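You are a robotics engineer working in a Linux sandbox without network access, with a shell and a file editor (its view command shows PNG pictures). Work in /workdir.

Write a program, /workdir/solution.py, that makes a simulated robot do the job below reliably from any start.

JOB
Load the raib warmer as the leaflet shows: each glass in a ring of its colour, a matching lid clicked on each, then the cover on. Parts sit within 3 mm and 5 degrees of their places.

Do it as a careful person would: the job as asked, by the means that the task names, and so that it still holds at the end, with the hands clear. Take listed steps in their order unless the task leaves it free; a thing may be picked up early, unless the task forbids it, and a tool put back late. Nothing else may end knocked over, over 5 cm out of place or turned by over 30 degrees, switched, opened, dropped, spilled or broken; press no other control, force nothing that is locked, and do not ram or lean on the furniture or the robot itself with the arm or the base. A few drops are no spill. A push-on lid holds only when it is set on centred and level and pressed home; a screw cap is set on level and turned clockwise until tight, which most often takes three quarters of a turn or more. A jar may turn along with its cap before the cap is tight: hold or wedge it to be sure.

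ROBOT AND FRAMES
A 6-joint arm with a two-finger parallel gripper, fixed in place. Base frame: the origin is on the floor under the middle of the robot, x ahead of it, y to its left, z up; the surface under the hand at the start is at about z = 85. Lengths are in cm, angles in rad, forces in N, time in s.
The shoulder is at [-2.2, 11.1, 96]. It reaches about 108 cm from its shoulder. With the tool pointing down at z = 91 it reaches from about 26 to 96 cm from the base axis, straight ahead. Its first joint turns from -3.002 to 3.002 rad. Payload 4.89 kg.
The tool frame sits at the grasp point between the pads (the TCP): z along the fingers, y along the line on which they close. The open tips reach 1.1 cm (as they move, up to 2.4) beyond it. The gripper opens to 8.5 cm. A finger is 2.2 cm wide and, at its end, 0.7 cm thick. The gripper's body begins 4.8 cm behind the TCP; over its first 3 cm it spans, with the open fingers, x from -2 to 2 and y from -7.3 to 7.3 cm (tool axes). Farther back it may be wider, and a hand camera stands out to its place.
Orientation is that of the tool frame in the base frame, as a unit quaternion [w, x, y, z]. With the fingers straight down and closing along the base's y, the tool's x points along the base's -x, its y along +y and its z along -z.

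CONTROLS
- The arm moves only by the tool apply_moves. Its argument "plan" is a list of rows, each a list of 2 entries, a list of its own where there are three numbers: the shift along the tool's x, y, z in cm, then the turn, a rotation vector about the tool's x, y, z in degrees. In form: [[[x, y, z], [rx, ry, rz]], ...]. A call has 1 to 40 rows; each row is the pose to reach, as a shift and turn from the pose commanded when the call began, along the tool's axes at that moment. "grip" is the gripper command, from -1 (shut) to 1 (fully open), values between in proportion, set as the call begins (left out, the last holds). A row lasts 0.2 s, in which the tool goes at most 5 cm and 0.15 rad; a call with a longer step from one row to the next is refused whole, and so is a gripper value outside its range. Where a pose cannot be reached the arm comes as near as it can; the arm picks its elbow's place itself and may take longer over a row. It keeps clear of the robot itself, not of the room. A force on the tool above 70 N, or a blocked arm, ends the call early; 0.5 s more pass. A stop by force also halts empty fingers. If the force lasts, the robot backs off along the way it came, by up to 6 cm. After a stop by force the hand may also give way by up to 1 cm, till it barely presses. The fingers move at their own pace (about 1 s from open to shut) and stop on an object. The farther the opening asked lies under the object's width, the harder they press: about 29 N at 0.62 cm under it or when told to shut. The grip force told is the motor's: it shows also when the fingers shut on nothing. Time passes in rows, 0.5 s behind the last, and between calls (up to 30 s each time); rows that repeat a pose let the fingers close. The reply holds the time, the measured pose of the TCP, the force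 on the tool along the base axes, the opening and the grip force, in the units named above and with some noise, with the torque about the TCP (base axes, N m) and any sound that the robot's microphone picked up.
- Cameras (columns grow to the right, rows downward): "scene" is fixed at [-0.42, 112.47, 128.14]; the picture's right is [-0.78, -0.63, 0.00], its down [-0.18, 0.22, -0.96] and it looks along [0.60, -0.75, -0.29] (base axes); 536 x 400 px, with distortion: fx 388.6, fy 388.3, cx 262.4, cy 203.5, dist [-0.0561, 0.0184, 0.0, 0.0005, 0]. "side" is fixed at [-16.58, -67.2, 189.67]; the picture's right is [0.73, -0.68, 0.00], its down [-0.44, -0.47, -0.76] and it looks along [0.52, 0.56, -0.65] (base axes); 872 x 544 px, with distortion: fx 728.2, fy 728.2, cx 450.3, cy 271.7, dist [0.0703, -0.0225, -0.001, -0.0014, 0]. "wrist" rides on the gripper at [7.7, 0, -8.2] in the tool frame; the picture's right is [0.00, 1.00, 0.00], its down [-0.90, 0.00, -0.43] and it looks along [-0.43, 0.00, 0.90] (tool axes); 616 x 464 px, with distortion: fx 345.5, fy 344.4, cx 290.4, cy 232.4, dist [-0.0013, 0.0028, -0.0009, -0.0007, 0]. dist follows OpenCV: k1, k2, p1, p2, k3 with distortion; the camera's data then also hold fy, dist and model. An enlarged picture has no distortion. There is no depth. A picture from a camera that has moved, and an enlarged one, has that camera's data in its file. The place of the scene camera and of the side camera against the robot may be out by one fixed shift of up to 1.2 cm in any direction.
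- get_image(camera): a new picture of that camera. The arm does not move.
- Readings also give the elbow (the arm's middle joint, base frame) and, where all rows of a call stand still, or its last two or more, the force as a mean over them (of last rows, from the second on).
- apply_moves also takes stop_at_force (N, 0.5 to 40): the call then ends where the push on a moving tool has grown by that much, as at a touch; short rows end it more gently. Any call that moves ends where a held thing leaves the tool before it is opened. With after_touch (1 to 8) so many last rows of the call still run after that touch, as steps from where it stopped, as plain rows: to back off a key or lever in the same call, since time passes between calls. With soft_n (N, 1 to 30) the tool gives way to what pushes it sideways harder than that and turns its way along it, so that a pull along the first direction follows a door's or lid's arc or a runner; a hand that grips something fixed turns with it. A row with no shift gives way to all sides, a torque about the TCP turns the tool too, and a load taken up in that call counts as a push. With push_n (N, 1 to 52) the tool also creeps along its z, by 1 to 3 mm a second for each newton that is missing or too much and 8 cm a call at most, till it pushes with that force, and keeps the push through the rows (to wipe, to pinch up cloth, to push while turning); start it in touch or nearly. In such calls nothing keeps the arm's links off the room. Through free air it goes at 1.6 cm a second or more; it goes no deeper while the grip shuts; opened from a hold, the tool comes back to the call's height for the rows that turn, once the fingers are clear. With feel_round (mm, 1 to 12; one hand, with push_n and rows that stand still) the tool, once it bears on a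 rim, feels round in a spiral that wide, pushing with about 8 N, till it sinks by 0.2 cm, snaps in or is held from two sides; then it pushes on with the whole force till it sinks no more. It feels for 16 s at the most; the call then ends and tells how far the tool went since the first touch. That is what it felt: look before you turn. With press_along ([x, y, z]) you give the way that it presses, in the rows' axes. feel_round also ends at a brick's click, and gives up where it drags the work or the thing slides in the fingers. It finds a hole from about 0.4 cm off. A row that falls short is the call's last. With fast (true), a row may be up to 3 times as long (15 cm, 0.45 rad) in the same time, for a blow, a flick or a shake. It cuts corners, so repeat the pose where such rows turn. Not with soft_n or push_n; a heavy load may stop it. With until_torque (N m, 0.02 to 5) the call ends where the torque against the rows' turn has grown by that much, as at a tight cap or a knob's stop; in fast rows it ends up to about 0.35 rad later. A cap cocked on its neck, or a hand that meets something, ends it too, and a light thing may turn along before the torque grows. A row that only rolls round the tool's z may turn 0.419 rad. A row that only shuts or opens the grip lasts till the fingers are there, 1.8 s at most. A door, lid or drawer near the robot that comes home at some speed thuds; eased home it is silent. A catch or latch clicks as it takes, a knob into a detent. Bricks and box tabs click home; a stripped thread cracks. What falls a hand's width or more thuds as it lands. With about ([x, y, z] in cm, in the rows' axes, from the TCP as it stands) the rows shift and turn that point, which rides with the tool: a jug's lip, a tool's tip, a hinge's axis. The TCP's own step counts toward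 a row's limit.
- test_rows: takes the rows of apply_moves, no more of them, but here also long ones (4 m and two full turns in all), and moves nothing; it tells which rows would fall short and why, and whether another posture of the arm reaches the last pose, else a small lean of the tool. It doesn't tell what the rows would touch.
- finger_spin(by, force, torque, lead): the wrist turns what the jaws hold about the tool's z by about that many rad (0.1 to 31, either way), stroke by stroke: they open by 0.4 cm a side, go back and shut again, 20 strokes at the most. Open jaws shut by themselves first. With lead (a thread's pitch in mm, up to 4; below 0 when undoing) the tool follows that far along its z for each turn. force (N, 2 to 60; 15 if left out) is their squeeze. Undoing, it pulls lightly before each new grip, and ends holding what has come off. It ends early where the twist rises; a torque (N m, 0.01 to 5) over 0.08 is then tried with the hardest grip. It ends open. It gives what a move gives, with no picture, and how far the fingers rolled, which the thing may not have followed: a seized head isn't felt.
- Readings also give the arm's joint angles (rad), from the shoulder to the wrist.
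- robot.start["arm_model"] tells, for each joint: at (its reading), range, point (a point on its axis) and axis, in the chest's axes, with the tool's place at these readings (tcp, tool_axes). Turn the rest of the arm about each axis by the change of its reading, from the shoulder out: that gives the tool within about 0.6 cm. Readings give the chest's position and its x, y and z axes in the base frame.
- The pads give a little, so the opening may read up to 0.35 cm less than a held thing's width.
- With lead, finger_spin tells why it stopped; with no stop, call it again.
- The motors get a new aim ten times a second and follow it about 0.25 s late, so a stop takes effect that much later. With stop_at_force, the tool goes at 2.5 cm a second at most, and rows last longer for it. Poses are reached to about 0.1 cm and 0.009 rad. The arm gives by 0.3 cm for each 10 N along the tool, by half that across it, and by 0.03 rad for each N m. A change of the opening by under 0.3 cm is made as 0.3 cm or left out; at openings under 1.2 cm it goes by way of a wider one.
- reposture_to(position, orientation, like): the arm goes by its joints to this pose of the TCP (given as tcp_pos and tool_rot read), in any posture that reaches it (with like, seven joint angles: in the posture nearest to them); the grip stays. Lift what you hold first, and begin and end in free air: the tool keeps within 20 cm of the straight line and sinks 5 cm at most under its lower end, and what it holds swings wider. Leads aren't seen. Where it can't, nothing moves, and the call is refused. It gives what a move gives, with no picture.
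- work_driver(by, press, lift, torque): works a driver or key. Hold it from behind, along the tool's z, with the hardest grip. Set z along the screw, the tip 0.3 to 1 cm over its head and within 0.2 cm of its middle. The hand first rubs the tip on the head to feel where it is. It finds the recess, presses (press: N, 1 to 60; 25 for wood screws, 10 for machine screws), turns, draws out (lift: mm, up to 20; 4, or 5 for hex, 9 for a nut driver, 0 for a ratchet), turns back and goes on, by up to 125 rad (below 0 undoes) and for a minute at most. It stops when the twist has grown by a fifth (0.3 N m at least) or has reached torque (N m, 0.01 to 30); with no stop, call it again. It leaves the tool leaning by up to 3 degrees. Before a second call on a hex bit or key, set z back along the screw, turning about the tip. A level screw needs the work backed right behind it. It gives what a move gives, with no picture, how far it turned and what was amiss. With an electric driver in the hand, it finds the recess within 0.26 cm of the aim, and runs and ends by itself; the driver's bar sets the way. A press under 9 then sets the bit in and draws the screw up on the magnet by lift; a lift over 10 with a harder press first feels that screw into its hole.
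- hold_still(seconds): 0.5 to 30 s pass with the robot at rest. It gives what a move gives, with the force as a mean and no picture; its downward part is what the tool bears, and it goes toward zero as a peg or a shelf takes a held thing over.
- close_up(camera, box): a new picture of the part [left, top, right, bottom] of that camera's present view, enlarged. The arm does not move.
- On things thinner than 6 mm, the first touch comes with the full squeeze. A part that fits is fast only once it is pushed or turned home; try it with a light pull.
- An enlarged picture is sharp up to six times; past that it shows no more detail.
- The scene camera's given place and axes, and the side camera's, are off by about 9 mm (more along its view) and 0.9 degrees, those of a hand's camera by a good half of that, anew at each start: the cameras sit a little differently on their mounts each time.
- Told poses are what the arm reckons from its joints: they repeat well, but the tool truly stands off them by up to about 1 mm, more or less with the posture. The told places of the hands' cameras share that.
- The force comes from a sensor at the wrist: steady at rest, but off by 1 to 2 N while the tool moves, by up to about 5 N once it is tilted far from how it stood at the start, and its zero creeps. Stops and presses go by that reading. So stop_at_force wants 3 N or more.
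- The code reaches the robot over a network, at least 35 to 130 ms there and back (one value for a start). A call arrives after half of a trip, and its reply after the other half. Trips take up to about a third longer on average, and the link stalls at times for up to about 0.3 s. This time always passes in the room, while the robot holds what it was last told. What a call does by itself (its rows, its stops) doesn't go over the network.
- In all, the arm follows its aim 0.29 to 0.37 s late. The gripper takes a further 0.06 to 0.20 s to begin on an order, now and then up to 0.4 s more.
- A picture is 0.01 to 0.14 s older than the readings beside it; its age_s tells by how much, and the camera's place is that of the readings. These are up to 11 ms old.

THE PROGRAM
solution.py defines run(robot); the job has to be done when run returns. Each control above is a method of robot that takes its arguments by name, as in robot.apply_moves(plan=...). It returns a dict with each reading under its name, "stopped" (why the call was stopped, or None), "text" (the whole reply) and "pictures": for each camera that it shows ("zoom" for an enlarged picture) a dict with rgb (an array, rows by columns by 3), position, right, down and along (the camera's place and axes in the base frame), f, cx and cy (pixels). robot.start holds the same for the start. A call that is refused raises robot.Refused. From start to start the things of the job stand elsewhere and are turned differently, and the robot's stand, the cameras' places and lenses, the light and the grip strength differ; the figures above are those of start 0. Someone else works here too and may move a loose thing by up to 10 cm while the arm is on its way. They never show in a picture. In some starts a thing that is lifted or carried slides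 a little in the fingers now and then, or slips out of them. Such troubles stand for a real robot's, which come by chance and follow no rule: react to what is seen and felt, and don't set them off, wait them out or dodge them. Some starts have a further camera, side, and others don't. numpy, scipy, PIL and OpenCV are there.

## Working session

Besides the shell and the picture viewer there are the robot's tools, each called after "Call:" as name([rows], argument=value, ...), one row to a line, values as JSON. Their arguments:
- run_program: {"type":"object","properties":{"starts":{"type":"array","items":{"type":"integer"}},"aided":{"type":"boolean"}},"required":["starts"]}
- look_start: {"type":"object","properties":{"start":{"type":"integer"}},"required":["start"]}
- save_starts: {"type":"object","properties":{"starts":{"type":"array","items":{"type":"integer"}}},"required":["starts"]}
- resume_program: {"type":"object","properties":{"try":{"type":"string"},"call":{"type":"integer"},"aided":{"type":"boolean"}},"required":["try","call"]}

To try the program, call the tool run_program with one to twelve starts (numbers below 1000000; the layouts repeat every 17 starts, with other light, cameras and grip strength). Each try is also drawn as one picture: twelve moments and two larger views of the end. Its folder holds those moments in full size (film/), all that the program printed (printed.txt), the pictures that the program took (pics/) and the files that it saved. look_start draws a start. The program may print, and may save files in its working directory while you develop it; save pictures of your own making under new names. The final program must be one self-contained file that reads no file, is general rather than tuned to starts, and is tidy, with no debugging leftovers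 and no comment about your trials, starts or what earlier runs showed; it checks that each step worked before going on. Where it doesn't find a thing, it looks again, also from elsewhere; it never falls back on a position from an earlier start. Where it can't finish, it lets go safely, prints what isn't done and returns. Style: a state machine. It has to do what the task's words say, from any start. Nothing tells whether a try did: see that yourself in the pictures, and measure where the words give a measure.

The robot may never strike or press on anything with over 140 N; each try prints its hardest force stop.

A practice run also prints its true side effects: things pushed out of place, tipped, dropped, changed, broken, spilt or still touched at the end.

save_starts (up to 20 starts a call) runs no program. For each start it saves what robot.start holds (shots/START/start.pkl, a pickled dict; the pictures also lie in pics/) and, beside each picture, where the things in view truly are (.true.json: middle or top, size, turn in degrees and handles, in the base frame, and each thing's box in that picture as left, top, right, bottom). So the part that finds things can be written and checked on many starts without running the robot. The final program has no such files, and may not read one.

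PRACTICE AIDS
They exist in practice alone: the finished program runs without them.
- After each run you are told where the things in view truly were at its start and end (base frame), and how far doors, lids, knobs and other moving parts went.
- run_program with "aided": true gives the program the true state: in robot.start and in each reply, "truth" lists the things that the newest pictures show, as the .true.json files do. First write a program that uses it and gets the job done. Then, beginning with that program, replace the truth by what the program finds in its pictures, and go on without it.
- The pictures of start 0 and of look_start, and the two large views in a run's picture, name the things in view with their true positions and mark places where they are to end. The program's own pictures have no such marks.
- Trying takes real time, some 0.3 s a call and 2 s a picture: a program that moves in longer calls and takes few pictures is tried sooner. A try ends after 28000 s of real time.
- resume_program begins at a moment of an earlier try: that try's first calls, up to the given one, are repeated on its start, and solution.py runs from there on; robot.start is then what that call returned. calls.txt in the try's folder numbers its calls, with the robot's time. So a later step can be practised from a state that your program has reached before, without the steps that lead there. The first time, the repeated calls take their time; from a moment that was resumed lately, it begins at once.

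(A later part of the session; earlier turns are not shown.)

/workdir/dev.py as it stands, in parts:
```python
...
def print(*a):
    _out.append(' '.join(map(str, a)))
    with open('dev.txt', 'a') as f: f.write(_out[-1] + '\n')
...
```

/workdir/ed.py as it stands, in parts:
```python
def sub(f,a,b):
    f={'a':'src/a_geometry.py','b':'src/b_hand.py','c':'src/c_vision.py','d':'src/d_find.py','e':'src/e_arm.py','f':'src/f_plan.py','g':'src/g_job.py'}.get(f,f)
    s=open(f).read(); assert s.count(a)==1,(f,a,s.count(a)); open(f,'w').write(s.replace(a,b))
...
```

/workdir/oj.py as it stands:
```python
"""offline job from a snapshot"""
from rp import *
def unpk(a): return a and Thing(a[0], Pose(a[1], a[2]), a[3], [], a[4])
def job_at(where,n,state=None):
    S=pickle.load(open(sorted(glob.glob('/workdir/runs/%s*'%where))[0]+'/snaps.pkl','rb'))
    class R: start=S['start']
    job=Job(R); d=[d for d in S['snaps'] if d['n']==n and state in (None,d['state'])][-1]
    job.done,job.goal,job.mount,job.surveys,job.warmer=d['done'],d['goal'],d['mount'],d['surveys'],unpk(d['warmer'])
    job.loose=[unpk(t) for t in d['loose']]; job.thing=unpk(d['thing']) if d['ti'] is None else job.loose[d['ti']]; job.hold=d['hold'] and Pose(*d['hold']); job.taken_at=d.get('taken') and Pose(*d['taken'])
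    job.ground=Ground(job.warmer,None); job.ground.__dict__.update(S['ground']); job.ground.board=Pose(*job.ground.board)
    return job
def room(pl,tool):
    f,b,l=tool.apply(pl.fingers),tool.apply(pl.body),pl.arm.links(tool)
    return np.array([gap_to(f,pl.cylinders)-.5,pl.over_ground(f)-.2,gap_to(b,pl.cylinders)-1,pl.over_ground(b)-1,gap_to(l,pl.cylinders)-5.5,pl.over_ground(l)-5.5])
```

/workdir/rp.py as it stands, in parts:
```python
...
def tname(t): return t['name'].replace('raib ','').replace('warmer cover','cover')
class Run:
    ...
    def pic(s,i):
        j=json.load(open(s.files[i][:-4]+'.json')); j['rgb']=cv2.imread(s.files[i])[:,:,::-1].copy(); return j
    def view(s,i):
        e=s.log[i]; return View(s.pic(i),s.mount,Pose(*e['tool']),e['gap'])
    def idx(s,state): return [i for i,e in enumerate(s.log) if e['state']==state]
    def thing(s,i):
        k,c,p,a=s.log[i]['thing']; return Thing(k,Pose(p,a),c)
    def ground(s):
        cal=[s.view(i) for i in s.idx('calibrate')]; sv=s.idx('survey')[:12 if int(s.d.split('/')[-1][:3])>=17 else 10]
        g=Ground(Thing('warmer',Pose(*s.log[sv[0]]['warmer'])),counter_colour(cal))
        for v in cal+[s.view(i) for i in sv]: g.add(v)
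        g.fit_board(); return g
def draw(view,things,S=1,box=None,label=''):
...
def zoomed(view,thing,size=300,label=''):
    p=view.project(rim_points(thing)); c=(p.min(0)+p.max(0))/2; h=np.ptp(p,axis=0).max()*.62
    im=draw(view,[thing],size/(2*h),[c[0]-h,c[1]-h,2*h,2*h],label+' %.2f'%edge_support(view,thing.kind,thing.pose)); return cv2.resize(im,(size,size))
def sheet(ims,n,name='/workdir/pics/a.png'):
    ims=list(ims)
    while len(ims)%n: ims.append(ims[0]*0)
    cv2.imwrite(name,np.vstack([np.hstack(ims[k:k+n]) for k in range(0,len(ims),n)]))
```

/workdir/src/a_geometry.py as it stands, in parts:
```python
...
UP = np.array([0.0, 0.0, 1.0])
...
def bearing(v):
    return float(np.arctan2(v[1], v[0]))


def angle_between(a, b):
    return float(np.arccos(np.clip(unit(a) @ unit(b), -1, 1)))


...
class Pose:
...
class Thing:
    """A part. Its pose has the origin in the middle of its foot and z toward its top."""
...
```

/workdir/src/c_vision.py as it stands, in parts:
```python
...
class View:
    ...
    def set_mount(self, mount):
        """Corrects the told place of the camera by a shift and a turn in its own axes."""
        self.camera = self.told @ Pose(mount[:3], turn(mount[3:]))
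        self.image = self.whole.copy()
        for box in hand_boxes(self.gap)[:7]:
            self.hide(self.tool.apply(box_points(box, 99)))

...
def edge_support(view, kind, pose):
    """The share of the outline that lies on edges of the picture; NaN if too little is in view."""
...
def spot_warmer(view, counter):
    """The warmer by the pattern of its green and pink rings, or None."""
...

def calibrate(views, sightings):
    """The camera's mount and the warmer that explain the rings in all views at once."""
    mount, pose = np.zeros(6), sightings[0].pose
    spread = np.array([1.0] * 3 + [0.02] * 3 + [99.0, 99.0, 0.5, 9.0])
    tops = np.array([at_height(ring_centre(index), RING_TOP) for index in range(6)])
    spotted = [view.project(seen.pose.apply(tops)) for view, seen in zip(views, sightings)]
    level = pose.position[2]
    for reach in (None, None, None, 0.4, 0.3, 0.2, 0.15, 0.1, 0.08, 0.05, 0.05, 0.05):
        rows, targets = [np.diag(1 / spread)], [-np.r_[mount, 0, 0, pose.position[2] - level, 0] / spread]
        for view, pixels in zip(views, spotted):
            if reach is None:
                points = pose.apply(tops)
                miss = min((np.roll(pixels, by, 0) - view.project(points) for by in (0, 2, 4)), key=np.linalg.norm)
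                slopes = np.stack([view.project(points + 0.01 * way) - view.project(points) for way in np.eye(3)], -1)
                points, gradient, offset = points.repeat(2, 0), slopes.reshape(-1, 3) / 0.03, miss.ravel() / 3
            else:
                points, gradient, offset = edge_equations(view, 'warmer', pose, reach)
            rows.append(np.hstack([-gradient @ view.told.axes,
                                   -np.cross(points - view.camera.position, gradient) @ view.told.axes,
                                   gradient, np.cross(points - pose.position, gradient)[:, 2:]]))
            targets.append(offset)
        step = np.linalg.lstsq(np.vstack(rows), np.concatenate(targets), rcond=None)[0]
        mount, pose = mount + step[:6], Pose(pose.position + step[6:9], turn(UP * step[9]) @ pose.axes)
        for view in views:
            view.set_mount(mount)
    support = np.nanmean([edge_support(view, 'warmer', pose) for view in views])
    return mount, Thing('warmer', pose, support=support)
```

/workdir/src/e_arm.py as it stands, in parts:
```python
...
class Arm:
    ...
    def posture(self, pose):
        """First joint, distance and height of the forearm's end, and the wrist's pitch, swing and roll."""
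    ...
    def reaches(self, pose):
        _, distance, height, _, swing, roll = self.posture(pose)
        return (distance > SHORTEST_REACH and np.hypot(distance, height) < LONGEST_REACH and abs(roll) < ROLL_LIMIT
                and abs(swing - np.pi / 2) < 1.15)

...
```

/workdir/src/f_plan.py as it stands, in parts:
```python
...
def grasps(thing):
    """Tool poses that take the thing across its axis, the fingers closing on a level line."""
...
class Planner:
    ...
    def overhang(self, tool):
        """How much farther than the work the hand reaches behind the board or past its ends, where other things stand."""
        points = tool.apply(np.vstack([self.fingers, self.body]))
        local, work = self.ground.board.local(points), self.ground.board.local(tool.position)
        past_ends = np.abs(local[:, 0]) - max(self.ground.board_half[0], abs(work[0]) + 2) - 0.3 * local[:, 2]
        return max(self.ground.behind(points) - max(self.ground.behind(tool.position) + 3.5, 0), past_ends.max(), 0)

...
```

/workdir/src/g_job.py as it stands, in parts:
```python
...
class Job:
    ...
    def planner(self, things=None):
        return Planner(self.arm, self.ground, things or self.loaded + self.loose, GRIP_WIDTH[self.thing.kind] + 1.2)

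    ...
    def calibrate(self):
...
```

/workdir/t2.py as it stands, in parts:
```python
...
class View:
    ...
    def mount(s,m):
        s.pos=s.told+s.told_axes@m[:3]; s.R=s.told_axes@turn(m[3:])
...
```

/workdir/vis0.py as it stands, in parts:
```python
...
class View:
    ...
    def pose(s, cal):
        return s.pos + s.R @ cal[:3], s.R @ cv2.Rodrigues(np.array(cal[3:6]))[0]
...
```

```bash
cd /workdir && cat > t47.py <<'E'
from oj import *
def desc(job,tool): 
    q=job.arm.posture(tool); return 'pos %s axis %s x %s lean %.0f dist %.0f'%(tool.position,tool.axis,tool.axes[:,0],np.degrees(angle_between(tool.axis,-UP)),q[1])
job=job_at('024_start166',146,'approach'); job.arm.gap=8.5
print(job.thing.pose.axis,job.ground.board.position,job.ground.board.axes[:,0],job.ground.board_half,job.arm.shoulder)
pl=job.planner()
rows=[]
for tool in grasps(job.thing):
    pitch=np.degrees(angle_between(tool.axis,-job.thing.pose.axis))
    if pitch<60: print('pitch %.0f'%pitch,desc(job,tool),job.arm.reaches(tool),room(pl,tool),'oh %.1f'%pl.overhang(tool))
E
python3 t47.py | awk 'NR==1 || NR%3==0'; cat > t48.py <<'E'
from rp import *
r=Run('024_start159'); I=r.idx('calibrate')[:7]
V=[r.view(i) for i in I]
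S=[(v,spot_warmer(v,85.)) for v in V]
print([s is not None and (s.pose.position,round(np.degrees(bearing(s.pose.axes[:,0])))) for v,s in S])
S=[x for x in S if x[1]]
m,w=calibrate(*zip(*S)); print(m[:3],np.degrees(m[3:]),w.pose.position,w.support,[round(edge_support(v,'warmer',w.pose),2) for v in V])
sheet([zoomed(v,w,400) for v in V],4)
E
python3 t48.py
```

```text
[-0.35 -0.94 -0.01] [74.01 26.28 85.03] [ 0. -1.  0.] [47.12 11.88] [ 6.    0.   95.99]
pitch 60 pos [ 43.63 -22.73  87.94] axis [ 0.32  0.42 -0.85] x [0.22 0.84 0.5 ] lean 32 dist 33 True [ 0.1  -0.12  0.65  2.99  8.3  10.98] oh 5.2
pitch 55 pos [ 43.6  -22.83  87.89] axis [ 0.34  0.49 -0.8 ] x [0.2  0.8  0.57] lean 37 dist 34 True [ 0.1  -0.16  0.59  2.62  8.23 10.18] oh 6.2
pitch 50 pos [ 43.57 -22.93  87.84] axis [ 0.35  0.56 -0.75] x [0.16 0.75 0.64] lean 42 dist 36 True [ 0.1  -0.18  0.62  2.23  8.21  9.28] oh 7.5
pitch 45 pos [ 43.55 -23.02  87.79] axis [ 0.37  0.62 -0.69] x [0.13 0.7  0.7 ] lean 46 dist 37 True [ 0.1  -0.19  0.71  1.82  8.22  8.29] oh 8.7
pitch 40 pos [ 43.52 -23.11  87.73] axis [ 0.38  0.68 -0.63] x [0.1  0.64 0.76] lean 51 dist 39 True [ 0.1  -0.19  0.66  1.4   8.26  7.21] oh 9.8
pitch 35 pos [ 43.5  -23.19  87.66] axis [ 0.39  0.74 -0.56] x [0.07 0.58 0.81] lean 56 dist 41 True [ 0.1  -0.18  0.69  0.96  8.34  6.04] oh 10.8
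pitch 30 pos [ 43.49 -23.27  87.59] axis [ 0.39  0.78 -0.48] x [0.03 0.51 0.86] lean 61 dist 43 True [ 0.1  -0.16  0.81  0.13  8.45  4.81] oh 11.7
pitch 25 pos [ 43.47 -23.34  87.52] axis [ 0.39  0.83 -0.41] x [-0.    0.44  0.9 ] lean 66 dist 45 True [ 0.1  -0.12  0.98 -0.75  8.59  3.51] oh 12.6
pitch 25 pos [ 43.54 -23.37  87.52] axis [ 0.32  0.85 -0.41] x [-0.15 -0.39 -0.91] lean 66 dist 46 True [ 0.1   0.5   0.98 -4.26  8.59  3.62] oh 13.5
pitch 30 pos [ 43.56 -23.3   87.6 ] axis [ 0.31  0.81 -0.49] x [-0.17 -0.46 -0.87] lean 61 dist 45 True [ 0.1   0.46  0.81 -3.25  8.45  4.94] oh 13.3
pitch 35 pos [ 43.59 -23.22  87.67] axis [ 0.29  0.77 -0.57] x [-0.2  -0.53 -0.82] lean 56 dist 43 True [ 0.1   0.44  0.69 -2.2   8.34  6.19] oh 13.0
pitch 40 pos [ 43.62 -23.15  87.73] axis [ 0.27  0.72 -0.64] x [-0.23 -0.59 -0.77] lean 51 dist 42 True [ 0.1   0.43  0.66 -1.13  8.26  7.37] oh 12.6
pitch 45 pos [ 43.65 -23.06  87.8 ] axis [ 0.25  0.67 -0.7 ] x [-0.25 -0.65 -0.71] lean 46 dist 40 True [ 0.1   0.43  0.71 -0.04  8.22  8.47] oh 12.1
pitch 50 pos [ 43.69 -22.97  87.85] axis [ 0.23  0.61 -0.76] x [-0.27 -0.71 -0.65] lean 41 dist 39 True [0.1  0.44 0.62 1.05 8.21 9.48] oh 11.4
pitch 55 pos [ 43.72 -22.88  87.9 ] axis [ 0.21  0.54 -0.81] x [-0.29 -0.76 -0.58] lean 36 dist 38 True [ 0.1   0.47  0.59  2.15  8.23 10.39] oh 10.7
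pitch 60 pos [ 43.76 -22.78  87.95] axis [ 0.18  0.48 -0.86] x [-0.31 -0.81 -0.51] lean 31 dist 37 True [ 0.1   0.5   0.65  3.24  8.3  11.2 ] oh 9.9
[(array([69.21, 25.81, 86.2 ]), 90), (array([68.15, 26.12, 86.2 ]), 90), (array([69.02, 25.66, 86.2 ]), 90), (array([69.56, 25.4 , 86.2 ]), 90), (array([70.31, 26.22, 86.2 ]), 90), (array([70.09, 26.97, 86.2 ]), 90), (array([70.01, 25.32, 86.2 ]), 90)]
[ 0.9  -0.68  0.85] [-0.67  0.35  0.18] [69.29 26.7  86.14] 0.3201308611529741 [0.25, 0.35, 0.28, 0.45, 0.28, 0.34, 0.3]
```

View /workdir/pics/a.png

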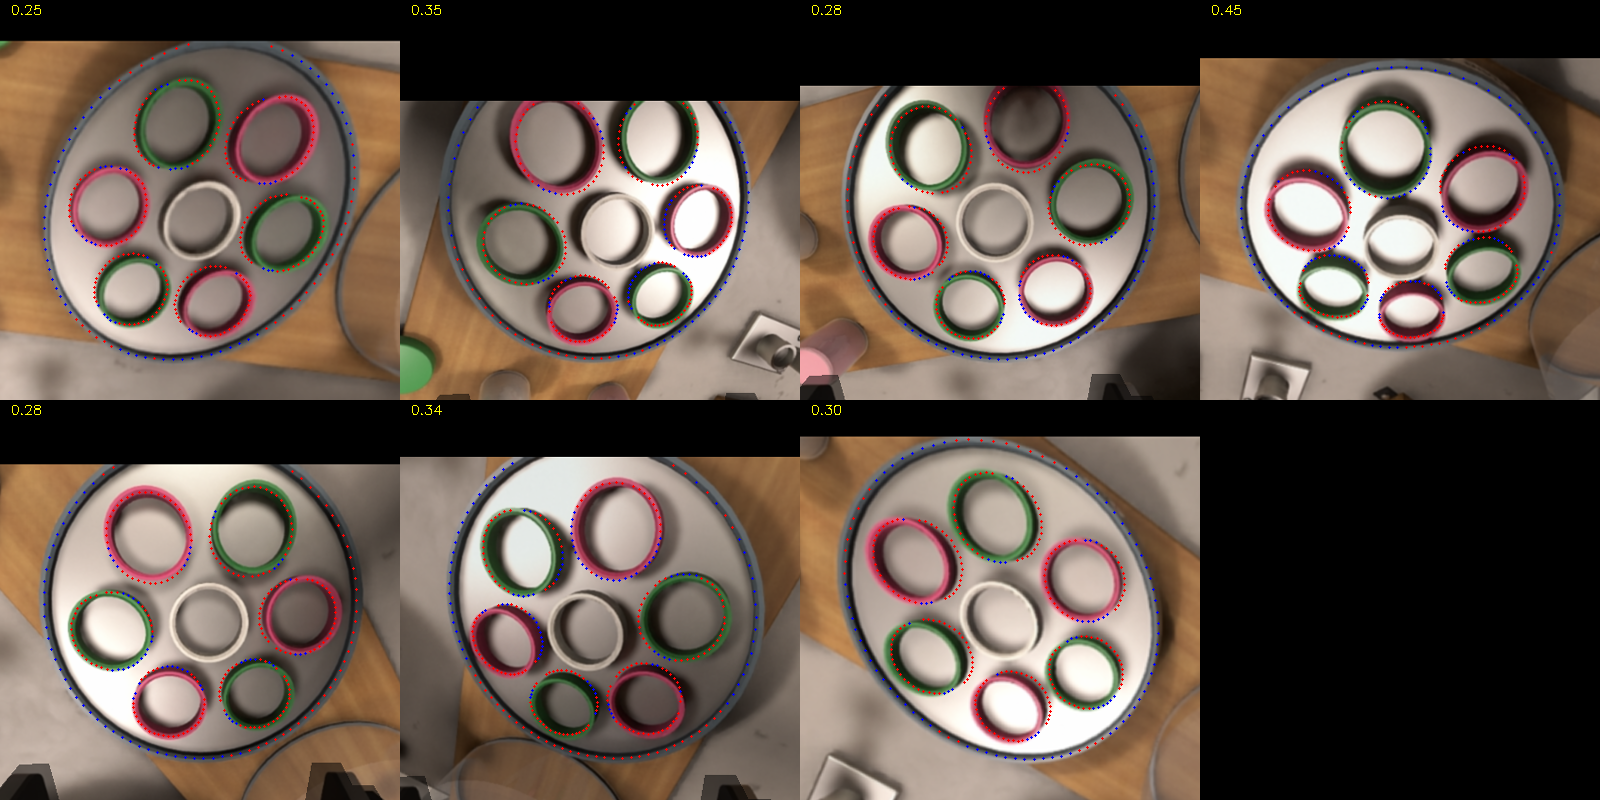

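```bash
cd /workdir && cat > t48.py <<'E'
from rp import *
import inspect
r=Run('024_start159'); I=r.idx('calibrate')[:7]
src=open('src/c_vision.py').read(); src=src[src.index('def calibrate('):]
src=src.replace("            view.set_mount(mount)\n","            view.set_mount(mount)\n        print(reach,mount[:3],np.degrees(mount[3:]),pose.position,'%.2f'%np.degrees(bearing(pose.axes[:,0])),'%.2f'%np.nanmean([edge_support(view, 'warmer', pose) for view in views]))\n")
for reaches in ("(None, None, None, 0.4, 0.3, 0.2, 0.15, 0.1, 0.08, 0.05, 0.05, 0.05)","(None,None,None,.4,.4,.4,.4,.3,.3,.3,.2,.2,.15,.1,.05,.05)"):
    exec(src.replace("(None, None, None, 0.4, 0.3, 0.2, 0.15, 0.1, 0.08, 0.05, 0.05, 0.05)",reaches))
    V=[r.view(i) for i in I]
    S=[(v,spot_warmer(v,85.)) for v in V]
    m,w=calibrate(*zip(*S)); print()
print({k:v for k,v in r.pic(I[0]).items() if k!='rgb'})
sheet([zoomed(v,w,700) for v in (V[2],V[3])],2)
E
python3 t48.py
```

```text
None [ 0.91 -0.6   0.59] [-0.68  0.33  0.1 ] [69.25 26.65 85.74] 90.04 0.21
None [ 0.91 -0.61  0.56] [-0.72  0.32  0.1 ] [69.26 26.65 85.77] 90.02 0.21
None [ 0.91 -0.61  0.56] [-0.72  0.32  0.1 ] [69.26 26.65 85.77] 90.02 0.21
0.4 [ 0.91 -0.59  0.46] [-0.79  0.33  0.12] [69.24 26.67 86.06] 89.98 0.26
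0.3 [ 0.95 -0.57  0.48] [-0.71  0.3   0.04] [69.22 26.68 86.25] 90.01 0.26
0.2 [ 0.96 -0.58  0.5 ] [-0.71  0.28  0.03] [69.22 26.69 86.3 ] 89.98 0.25
0.15 [ 0.96 -0.6   0.54] [-0.74  0.27  0.03] [69.23 26.69 86.31] 89.95 0.25
0.1 [ 0.95 -0.63  0.6 ] [-0.75  0.29  0.06] [69.24 26.7  86.28] 89.91 0.26
0.08 [ 0.93 -0.65  0.67] [-0.75  0.31  0.1 ] [69.26 26.7  86.24] 89.87 0.29
0.05 [ 0.91 -0.67  0.74] [-0.73  0.33  0.14] [69.27 26.7  86.2 ] 89.82 0.31
0.05 [ 0.9  -0.68  0.8 ] [-0.71  0.35  0.17] [69.28 26.7  86.16] 89.79 0.32
0.05 [ 0.9  -0.68  0.85] [-0.67  0.35  0.18] [69.29 26.7  86.14] 89.78 0.32

None [ 0.91 -0.6   0.59] [-0.68  0.33  0.1 ] [69.25 26.65 85.74] 90.04 0.21
None [ 0.91 -0.61  0.56] [-0.72  0.32  0.1 ] [69.26 26.65 85.77] 90.02 0.21
None [ 0.91 -0.61  0.56] [-0.72  0.32  0.1 ] [69.26 26.65 85.77] 90.02 0.21
0.4 [ 0.91 -0.59  0.46] [-0.79  0.33  0.12] [69.24 26.67 86.06] 89.98 0.26
0.4 [ 0.92 -0.55  0.46] [-0.7   0.33  0.05] [69.22 26.67 86.33] 89.99 0.26
0.4 [ 0.92 -0.56  0.62] [-0.63  0.33  0.07] [69.23 26.68 86.41] 89.95 0.31
0.4 [ 0.9  -0.55  0.81] [-0.5   0.34  0.16] [69.22 26.67 86.45] 89.86 0.38
0.3 [ 0.9  -0.54  0.97] [-0.38  0.34  0.17] [69.2  26.67 86.45] 89.88 0.38
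0.3 [ 0.87 -0.51  1.12] [-0.23  0.39  0.15] [69.17 26.67 86.45] 89.95 0.47
0.3 [ 0.85 -0.5   1.26] [-0.12  0.45  0.15] [69.16 26.67 86.44] 90.00 0.66
0.2 [ 0.82 -0.49  1.45] [0.   0.52 0.16] [69.16 26.66 86.37] 90.05 0.80
0.2 [ 0.8  -0.48  1.53] [0.07 0.55 0.18] [69.16 26.66 86.34] 90.05 0.82
0.15 [ 0.79 -0.47  1.54] [0.1  0.56 0.19] [69.16 26.66 86.33] 90.06 0.82
0.1 [ 0.79 -0.46  1.55] [0.12 0.56 0.19] [69.16 26.66 86.33] 90.06 0.82
0.05 [ 0.79 -0.46  1.55] [0.12 0.57 0.19] [69.16 26.66 86.33] 90.06 0.82
0.05 [ 0.78 -0.45  1.55] [0.13 0.57 0.19] [69.16 26.66 86.33] 90.07 0.82

{'position': [66.28, 8.53, 131.62], 'right': [-0.1396, 0.9902, -0.0011], 'down': [0.895, 0.1266, 0.4277], 'along': [0.4236, 0.0588, -0.9039], 'f': 345.5, 'cx': 290.4, 'cy': 232.4, 'fy': 344.4, 'dist': [-0.0013, 0.0028, -0.0009, -0.0007, 0], 'model': 'radial', 'age_s': 0.033}
```

View /workdir/pics/a.png

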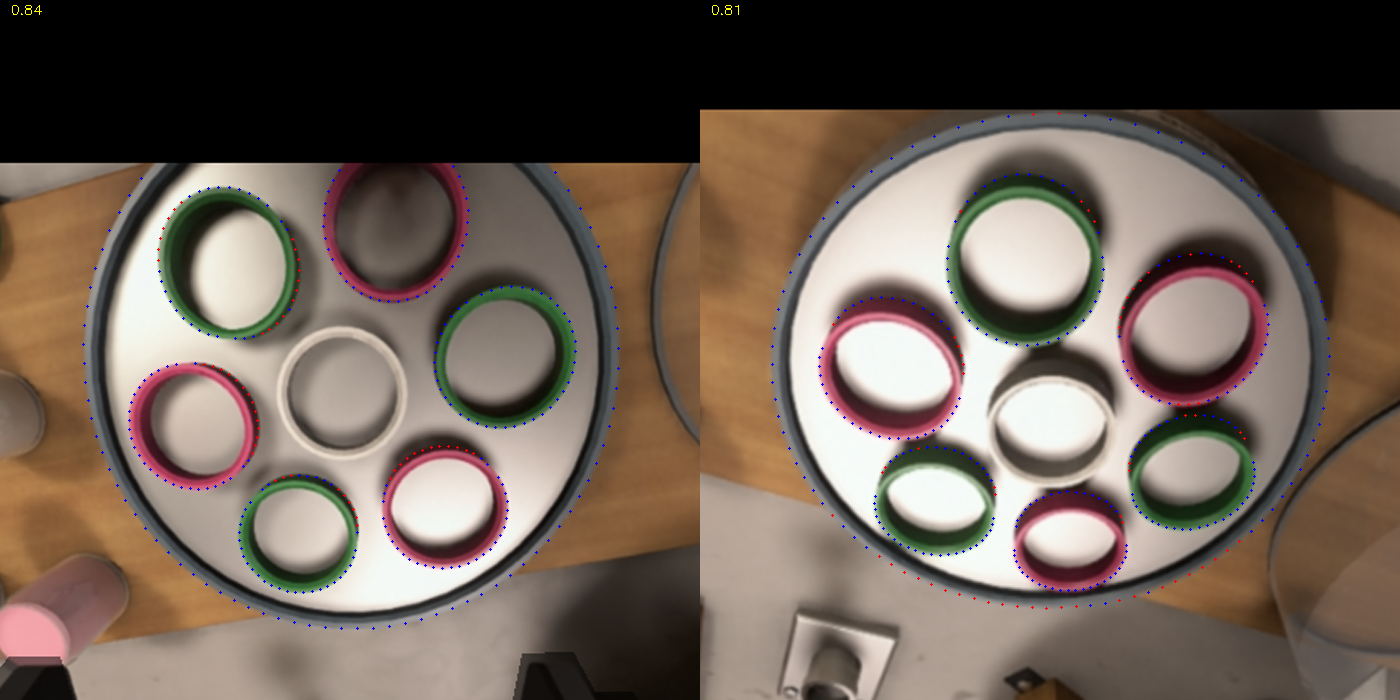

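```bash
cd /workdir && grep -h "^calibrate" runs/0{14,17,18,24}*/dev.txt | cut -c1-110 | awk '{$1="";$2="";$3="";print}' | sort -u | head -50; grep -v "^      " runs/024_start161/dev.txt | grep -E "^(TROUBLE|END|Not|Trace|relocate|study|park|survey|follow|recover|grip|approach|choose)|False|went since|left the" | cut -c1-150 | head -90
```

```text
   [ 0. 0.08 -0.22] [ 0.13 -0.18 0.51] s0.81 err [-0. 0.05 -0.02] tilt 0/0
   [ 0.03 -0.39 -0.6 ] [ 0.19 -0.27 -0.22] s0.85 err [0.04 0.01 0.07] tilt 0/0
   [ 0.04 -0.02 1.09] [-0.6 0.07 -0.5 ] s0.84 err [-0.01 0.13 0.01] tilt 0/0
   [ 0.07 -0.35 0.77] [ 0.12 -0.26 0.19] s0.81 err [ 0.01 -0.1 0.07] tilt 0/0
   [ 0.35 -0.27 0.33] [-0.36 0.42 -0.51] s0.79 err [0.04 0.06 0.05] tilt 0/0
   [ 0.39 0.01 -0.62] [-0. -0.16 -0.08] s0.83 err [-0.06 0.03 0.02] tilt 0/0
   [ 0.43 -1.13 -0.3 ] [-0.32 0.34 -0.29] s0.83 err [-0.03 -0.11 0.04] tilt 0/0
   [ 0.44 -0.39 0.59] [-0.51 0.22 0.33] s0.82 err [-0.1 0.08 0.05] tilt 0/0
   [ 0.46 0.22 -0.29] [-0.51 -0.04 0.04] s0.84 err [-0.11 0.25 -0.02] tilt 0/0
   [ 0.52 -0.14 0.25] [-0.08 0.06 0.25] s0.86 err [-0.07 -0.02 0.03] tilt 0/0
   [ 0.54 0.5 -0.67] [ 0.12 0.27 -0.01] s0.79 err [-0.14 0.03 0.05] tilt 0/0
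   [ 0.65 0.06 -0.34] [ 0.12 0.24 -0.12] s0.83 err [-0.06 0.16 0.07] tilt 0/0
   [ 0.71 -0.03 -0.34] [-0.23 -0.06 -0.18] s0.78 err [-0.16 0.08 0.01] tilt 0/0
   [-0.02 -0.02 -0.22] [-0.37 -0.19 0. ] s0.75 err [ 0.06 -0.11 0.03] tilt 0/0
   [-0.03 -0.32 -0.9 ] [-0.04 0.2 -0.27] s0.80 err [ 0.03 -0.06 -0.04] tilt 0/0
   [-0.03 -0.39 -0.21] [ 0.22 -0.45 -0.17] s0.84 err [-0.02 0.18 0.01] tilt 0/0
   [-0.03 0.22 0.49] [-0.26 0.54 0.19] s0.83 err [ 0.02 -0.09 0.06] tilt 0/0
   [-0.06 -0.11 0.69] [-0.34 -0.3 0.34] s0.85 err [0.05 0.07 0.05] tilt 0/0
   [-0.08 -0.07 0.91] [-0. -0.36 0.38] s0.77 err [0. 0.11 0.05] tilt 0/0
   [-0.15 -0.21 0.73] [0.14 0.12 0.06] s0.77 err [-0.04 -0.07 0.14] tilt 0/0
   [-0.17 -0.09 -1.23] [-0.14 0.46 0.05] s0.84 err [ 0.12 -0.09 0.12] tilt 0/0
   [-0.17 -0.39 0.3 ] [-0.02 0.32 0.28] s0.83 err [-0.06 0.08 -0. ] tilt 0/0
   [-0.17 0.11 0.61] [-0.26 0.06 -0.01] s0.81 err [0.1 0.1 0.14] tilt 0/0
   [-0.2 -0.48 0.37] [-0.34 0.39 -0.45] s0.82 err [ 0.11 -0.12 0.06] tilt 0/0
   [-0.22 -0.34 0.36] [-0.88 -0.37 0.17] s0.79 err [-0.08 0.06 0.07] tilt 0/0
   [-0.23 -0.04 -0.25] [ 0.47 0.07 -0.53] s0.81 err [ 0.05 -0. 0.07] tilt 0/0
   [-0.23 0.5 -0.95] [-0.2 -0.47 0.14] s0.82 err [-0.1 -0.03 0.02] tilt 0/0
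   [-0.24 0.15 0.02] [0.36 0.04 0.13] s0.81 err [0.05 0.01 0.05] tilt 0/0
   [-0.25 -0.12 -0.08] [-0.26 0.15 -0.27] s0.79 err [-0. 0.08 0. ] tilt 0/0
   [-0.32 0.22 0.64] [ 0.31 -0.07 -0.34] s0.82 err [0.08 0.13 0.12] tilt 0/0
   [-0.33 -0.8 -0.47] [-0.17 -0.3 0.45] s0.77 err [-0.04 0.05 0.07] tilt 0/0
   [-0.35 0.13 0.27] [-0.47 0.01 0.46] s0.73 err [0.05 0.13 0.08] tilt 0/0
   [-0.4 0.08 0.17] [0.03 0.2 0.39] s0.74 err [-0.08 -0.04 0.09] tilt 0/0
   [-0.41 -0.44 0.63] [-0.32 0.01 -0.32] s0.82 err [-0.14 -0.04 0.09] tilt 0/0
   [-0.47 0.32 0.44] [-0.17 0.38 -0.34] s0.82 err [0.04 0.13 0.04] tilt 0/0
   [0.05 0.07 0.23] [-0.38 0.15 0.07] s0.82 err [-0.11 0.01 0.08] tilt 0/0
   [0.24 0.19 0.58] [-0.1 0.15 -0.33] s0.77 err [-0.13 0.04 0.04] tilt 0/0
   [0.34 0.14 0.92] [-0.46 0.01 -0.47] s0.76 err [ 0.13 -0.03 0.03] tilt 0/0
   [0.42 0.4 1.29] [ 0.07 -0.09 -0.84] s0.78 err [-0.06 0.05 0.14] tilt 0/0
   [0.49 0.29 0.19] [-0.23 -0.66 -0.2 ] s0.82 err [ 0.01 0.1 -0.01] tilt 0/0
survey [16] 9.2s 
approach [40] 0.1s white glass [64.16 -5.85 89.31] err [-0.04  0.15  0.01] tilt 0/0
grip [42] 0.1s gap 4.6 lean 0 pitch 0 roll -19
approach [57] 0.3s pink glass [ 72.37 -21.83  89.31] err [-0.03  0.17  0.01] tilt 0/0
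grip [59] 0.2s gap 4.6 lean 10 pitch 10 roll -31
approach [74] 0.3s pink glass [72.37 -4.23 89.31] err [-0.03  0.17  0.01] tilt 0/0
grip [76] 0.3s gap 4.6 lean 10 pitch 10 roll -16
approach [91] 0.1s pink glass [ 62.68 -18.72  89.31] err [-0.02  0.18  0.01] tilt 0/0
grip [93] 0.1s gap 4.56 lean 0 pitch 0 roll 9
approach [108] 0.2s green glass [ 71.3  -13.55  89.31] err [-0.    0.15  0.01] tilt 0/0
grip [110] 0.2s gap 4.6 lean 5 pitch 5 roll -24
   ~ 121 [64.13 18.53 94.6 ] F [-0.5, 0.4, -0.5] gap 4.6 ['the tool went since the first touch: [0.02, -0.04, -1.02]', 'stopped in row 2: it sank and 
approach [126] 0.1s green glass [ 67.28 -29.23  89.31] err [-0.02  0.17  0.01] tilt 0/0
grip [128] 0.1s gap 4.56 lean 0 pitch 0 roll -67
study [143] 0.4s green glass [ 81.51 -32.76  87.11] err [ 0.01  0.14 -0.19] tilt 90/90
approach [153] 0.2s green glass [ 81.55 -32.77  87.11] err [ 0.05  0.13 -0.19] tilt 90/90
grip [156] 0.1s gap 4.56 lean 14 pitch 100 roll -37
park [162] 0.7s tilt 90 lean 10
study [171] 0.4s green glass [ 33.32 -35.27  87.23] err [ 0.02  0.13 -0.07] tilt 90/90
approach [178] 0.2s green glass [ 33.35 -35.26  87.23] err [ 0.05  0.14 -0.07] tilt 90/90
grip [181] 0.2s gap 4.56 lean 41 pitch 50 roll 33
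park [187] 0.5s tilt 0 lean 49
approach [195] 0.1s green glass [ 38.13 -33.18  88.11] err [0.03 0.12 0.01] tilt 0/0
grip [197] 0.1s gap 4.6 lean 0 pitch 0 roll 7
approach [212] 0.2s white lid [55.93 53.7  86.86] err [-0.07  0.2   0.06] tilt 0/0
grip [214] 0.1s gap 5.0 lean 0 pitch 0 roll 66
   ~ 225 [64.53 12.14 98.14] F [-2.9, -6.8, 8.7] gap 4.96 ['the tool went since the first touch: [0.34, 0.36, 0.1]']
TROUBLE in set_in call 225 it bears on the rim
recover [225] 0.0s 
follow_warmer [226] 0.5s 
   ~ 236 [64.04 11.35 97.42] F [-0.1, -0.3, 1.4] gap 4.96 ['the tool went since the first touch: [-0.06, -0.1, -0.46]', 'stopped in row 2: it sank and
TROUBLE in set_in call 236 it bears on the rim
recover [236] 0.0s 
park [237] 0.5s tilt 0 lean 19
survey [245] 5.7s 
study [269] 0.4s white lid [52.43 10.88 88.58] err [ 14.43 -45.92   2.98] tilt 83/0
relocate [277] 5.9s 
study [285] 0.4s white lid [52.64 11.3  87.6 ] err [ 14.64 -45.5    2.  ] tilt 86/0
relocate [293] 6.2s 
study [301] 0.4s white lid [52.67 12.76 87.47] err [ 14.67 -44.04   1.87] tilt 87/0
relocate [309] 16.0s 
study [317] 0.4s white lid [52.71 12.78 87.27] err [ 14.71 -44.02   1.67] tilt 87/0
relocate [325] 14.8s 
study [333] 0.4s white lid [52.58 10.55 86.91] err [ 14.58 -46.25   1.31] tilt 82/0
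relocate [341] 15.9s 
study [349] 0.4s white lid [54.11 12.   91.96] err [ 16.11 -44.8    6.36] tilt 9/0
relocate [357] 21.0s 
study [365] 0.4s white lid [52.77  9.84 86.99] err [ 14.77 -46.96   1.39] tilt 88/0
relocate [373] 17.2s 
study [381] 0.4s white lid [52.64  9.02 87.91] err [ 14.64 -47.78   2.31] tilt 88/0
TROUBLE in relocate call 389 it is not where it was seen
recover [389] 0.0s 
follow_warmer [392] 0.2s 
survey [397] 4.9s 
approach [422] 0.3s white lid [38.01 56.91 85.66] err [0.01 0.11 0.06] tilt 0/0
grip [425] 0.2s gap 5.0 lean 5 pitch 5 roll -32
approach [443] 0.1s pink lid [ 55.93 -13.85  86.86] err [-0.07  0.15  0.06] tilt 0/0
grip [445] 0.1s gap 5.0 lean 0 pitch 0 roll -60
approach [462] 0.2s pink lid [62.29 61.74 85.66] err [-0.01  0.14  0.06] tilt 0/0
grip [464] 0.1s gap 5.04 lean 5 pitch 5 roll -43
approach [481] 0.1s pink lid [ 59.66 -29.83  86.86] err [-0.04  0.17  0.06] tilt 0/0
grip [483] 0.1s gap 5.04 lean 0 pitch 0 roll -82
approach [501] 0.1s green lid [55.95 -5.85 86.86] err [-0.05  0.15  0.06] tilt 0/0
grip [503] 0.1s gap 5.0 lean 0 pitch 0 roll -52
study [520] 0.4s green lid [ 53.29 -21.9   86.72] err [-0.01  0.2  -0.08] tilt 1/0
approach [529] 0.1s green lid [ 53.26 -21.9   86.72] err [-0.04  0.2  -0.08] tilt 1/0
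grip [531] 0.1s gap 5.04 lean 1 pitch 0 roll -99
   ~ 542 [58.27  8.29 97.02] F [2.0, -0.2, 7.7] gap 5.04 ['the tool went since the first touch: [0.05, -0.02, -0.07]']
approach [556] 0.1s green lid [66.22 52.4  86.86] err [-0.08  0.1   0.06] tilt 0/0
   there False s0.48 moved [0. 0. 0.] err [-0.08  0.1   0.06] tilt 0/0
grip [558] 0.1s 
relocate [563] 0.4s 
approach [570] 0.1s green lid [66.27 52.47 86.86] err [-0.03  0.17  0.06] tilt 0/0
grip [572] 0.1s gap 5.0 lean 0 pitch 0 roll -58
   ~ 585 [70.08  8.17 97.26] F [5.4, -0.5, 6.7] gap 5.0 ['the tool went since the first touch: [-0.19, -0.17, -0.28]']
approach [592] 0.1s cover [64.17 37.21 91.26] err [-0.03  0.21  0.06] tilt 0/0
grip [594] 0.1s gap 3.36 lean 0 pitch 0 roll 52
END done 15 calls 610 clock 1310.9
```

```bash
cd /workdir && awk '/^approach \[212\]/,/^study \[285\]/' runs/024_start161/dev.txt | cut -c1-170; awk '/^survey \[397\]/,/^grip \[425\]/' runs/024_start161/dev.txt | cut -c1-170;  cat > t49.py <<'E'
from rp import *
r=Run('024_start161'); ims=[]
for i,e in enumerate(r.log):
    if e['state']=='aim' and 215<e['n']<240:
        v=r.view(i); t=replace(r.thing(i),pose=Pose(*e['tool'])@Pose(*e['hold']))
        ims.append(draw(v,[],1.3,[90,150,420,314]))
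        T={tname(x):x for x in e['truth'] if 'white' in x['name']}
        print(T)
        g=Thing('glass',Pose(np.array(T['white glass']['centre'])+[-0.04,0.16,0.01]-UP*3.1,np.eye(3)))
        l=Thing('lid',Pose(np.array(T['white lid']['centre'])+[-0.04,0.16,0.01]-UP*.65,np.eye(3)))
        ims.append(draw(v,[g,l],1.3,[90,150,420,314]))
for i,e in enumerate(r.log):
    if e['state']=='study' and 269<e['n']<277: ims.append(cv2.resize(draw(r.view(i),[r.thing(i)]),(546,408)))
sheet(ims[:6],2)
E
python3 t49.py
```

```text
approach [212] 0.2s white lid [55.93 53.7  86.86] err [-0.07  0.2   0.06] tilt 0/0
   ~ 217 [55.85 53.66 88.51] F [0.4, 0.0, -0.3] gap 6.33 []
   there True s0.90 moved [-0.08  0.04 -0.01] err [-0.15  0.24  0.06] tilt 0/0
grip [214] 0.1s gap 5.0 lean 0 pitch 0 roll 66
   hold s0.64 change [-0.03  0.   -0.07] 1.9 err [-0.28  0.09  0.18] tilt 2/0
aim [220] 0.3s goal [64.15 11.77 94.81] glass err [-0.05  0.17  0.01] tilt 0/0
   ~ 224 [64.2  11.78 98.03] F [0.3, -0.2, -0.2] gap 4.96 ['stopped in row 5: ']
   ~ 225 [64.53 12.14 98.14] F [-2.9, -6.8, 8.7] gap 4.96 ['the tool went since the first touch: [0.34, 0.36, 0.1]']
TROUBLE in set_in call 225 it bears on the rim
white lid: it bears on the rim
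recover [225] 0.0s 
   warmer True s0.69 moved [0.02 0.03 0.  ] err [0.   0.11 0.01] tilt 0/0
follow_warmer [226] 0.5s 
   hold s0.77 change [ 0.04 -0.   -0.07] 7.8 err [-0.03 -0.11  0.27] tilt 8/5
aim [231] 0.2s goal [64.17 11.64 94.81] glass err [-0.03  0.04  0.01] tilt 0/0
   ~ 235 [64.07 11.46 97.95] F [0.8, 0.6, -0.6] gap 4.96 ['stopped in row 5: ']
   ~ 236 [64.04 11.35 97.42] F [-0.1, -0.3, 1.4] gap 4.96 ['the tool went since the first touch: [-0.06, -0.1, -0.46]', 'stopped in row 2: it sank and bears again, or is 
TROUBLE in set_in call 236 it bears on the rim
white lid: it bears on the rim
recover [236] 0.0s 
   hold s0.77 change [ 0.02  0.   -0.08] 9.6 err [ 0.01 -0.16  0.24] tilt 10/8
   ~ 242 [37.85 56.2  87.35] F [0.6, 0.8, -0.9] gap 4.96 ['stopped in row 8: ']
park [237] 0.5s tilt 0 lean 19
survey [245] 5.7s 
      green lid s0.95 [ 53.32 -21.96  86.86] tilt 0
      green lid s0.95 [55.99 -5.84 86.86] tilt 0
      pink lid s0.94 [ 55.99 -13.79  86.7 ] tilt 1
      pink lid s0.91 [62.3  61.71 85.66] tilt 0
      green lid s0.89 [66.22 52.44 86.86] tilt 0
      pink lid s0.88 [ 59.7  -29.8   86.86] tilt 0
      cover s0.75 [64.14 37.14 91.26] tilt 0
      white lid s0.74 [52.43 10.88 88.58] tilt 83
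study [269] 0.4s white lid [52.43 10.88 88.58] err [ 14.43 -45.92   2.98] tilt 83/0
relocate [277] 5.9s 
      green lid s0.97 [55.93 -5.74 86.86] tilt 0
      green lid s0.95 [ 53.32 -21.96  86.86] tilt 0
      pink lid s0.94 [ 55.99 -13.79  86.7 ] tilt 1
      pink lid s0.91 [62.3  61.71 85.66] tilt 0
      green lid s0.89 [66.22 52.44 86.86] tilt 0
      pink lid s0.88 [ 59.7  -29.8   86.86] tilt 0
      cover s0.75 [64.14 37.14 91.26] tilt 0
      white lid s0.61 [52.64 11.3  87.6 ] tilt 86
study [285] 0.4s white lid [52.64 11.3  87.6 ] err [ 14.64 -45.5    2.  ] tilt 86/0
survey [397] 4.9s 
      green lid s0.97 [55.94 -5.81 86.86] tilt 0
      pink lid s0.96 [ 55.93 -13.78  86.86] tilt 0
      green lid s0.95 [ 53.27 -21.85  86.86] tilt 0
      green lid s0.94 [66.18 52.48 86.86] tilt 0
      pink lid s0.92 [62.21 61.75 85.66] tilt 0
      pink lid s0.91 [ 59.66 -29.72  86.86] tilt 0
      white lid s0.84 [37.97 56.97 85.66] tilt 0
      cover s0.71 [64.11 37.15 91.26] tilt 0
   there True s0.92 moved [ 0.04 -0.06 -0.  ] err [0.01 0.11 0.06] tilt 0/0
approach [422] 0.3s white lid [38.01 56.91 85.66] err [0.01 0.11 0.06] tilt 0/0
   ~ 428 [38.04 56.88 87.41] F [0.2, 0.3, -0.7] gap 6.29 []
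   there True s0.84 moved [-0.   -0.04 -0.  ] err [0.01 0.07 0.06] tilt 0/0
grip [425] 0.2s gap 5.0 lean 5 pitch 5 roll -32
{'white glass': {'name': 'white raib glass', 'centre': [64.2, 11.6, 92.5], 'size': [4.6, 4.6, 6.2], 'yaw': -90.0, 'tilt': 0, 'foot_top_z': [89.4, 95.6]}, 'white lid': {'name': 'white lid', 'centre': [67.9, 9.6, 98.5], 'size': [5.0, 5.0, 1.3], 'yaw': -93.0, 'tilt': 0, 'foot_top_z': [97.8, 99.1]}}
{'white glass': {'name': 'white raib glass', 'centre': [64.2, 11.6, 92.5], 'size': [4.6, 4.6, 6.2], 'yaw': -93.0, 'tilt': 0, 'foot_top_z': [89.4, 95.6]}, 'white lid': {'name': 'white lid', 'centre': [65.9, 15.4, 98.5], 'size': [5.0, 5.0, 1.3], 'yaw': 2.0, 'tilt': 5, 'foot_top_z': [97.6, 99.5]}}
```

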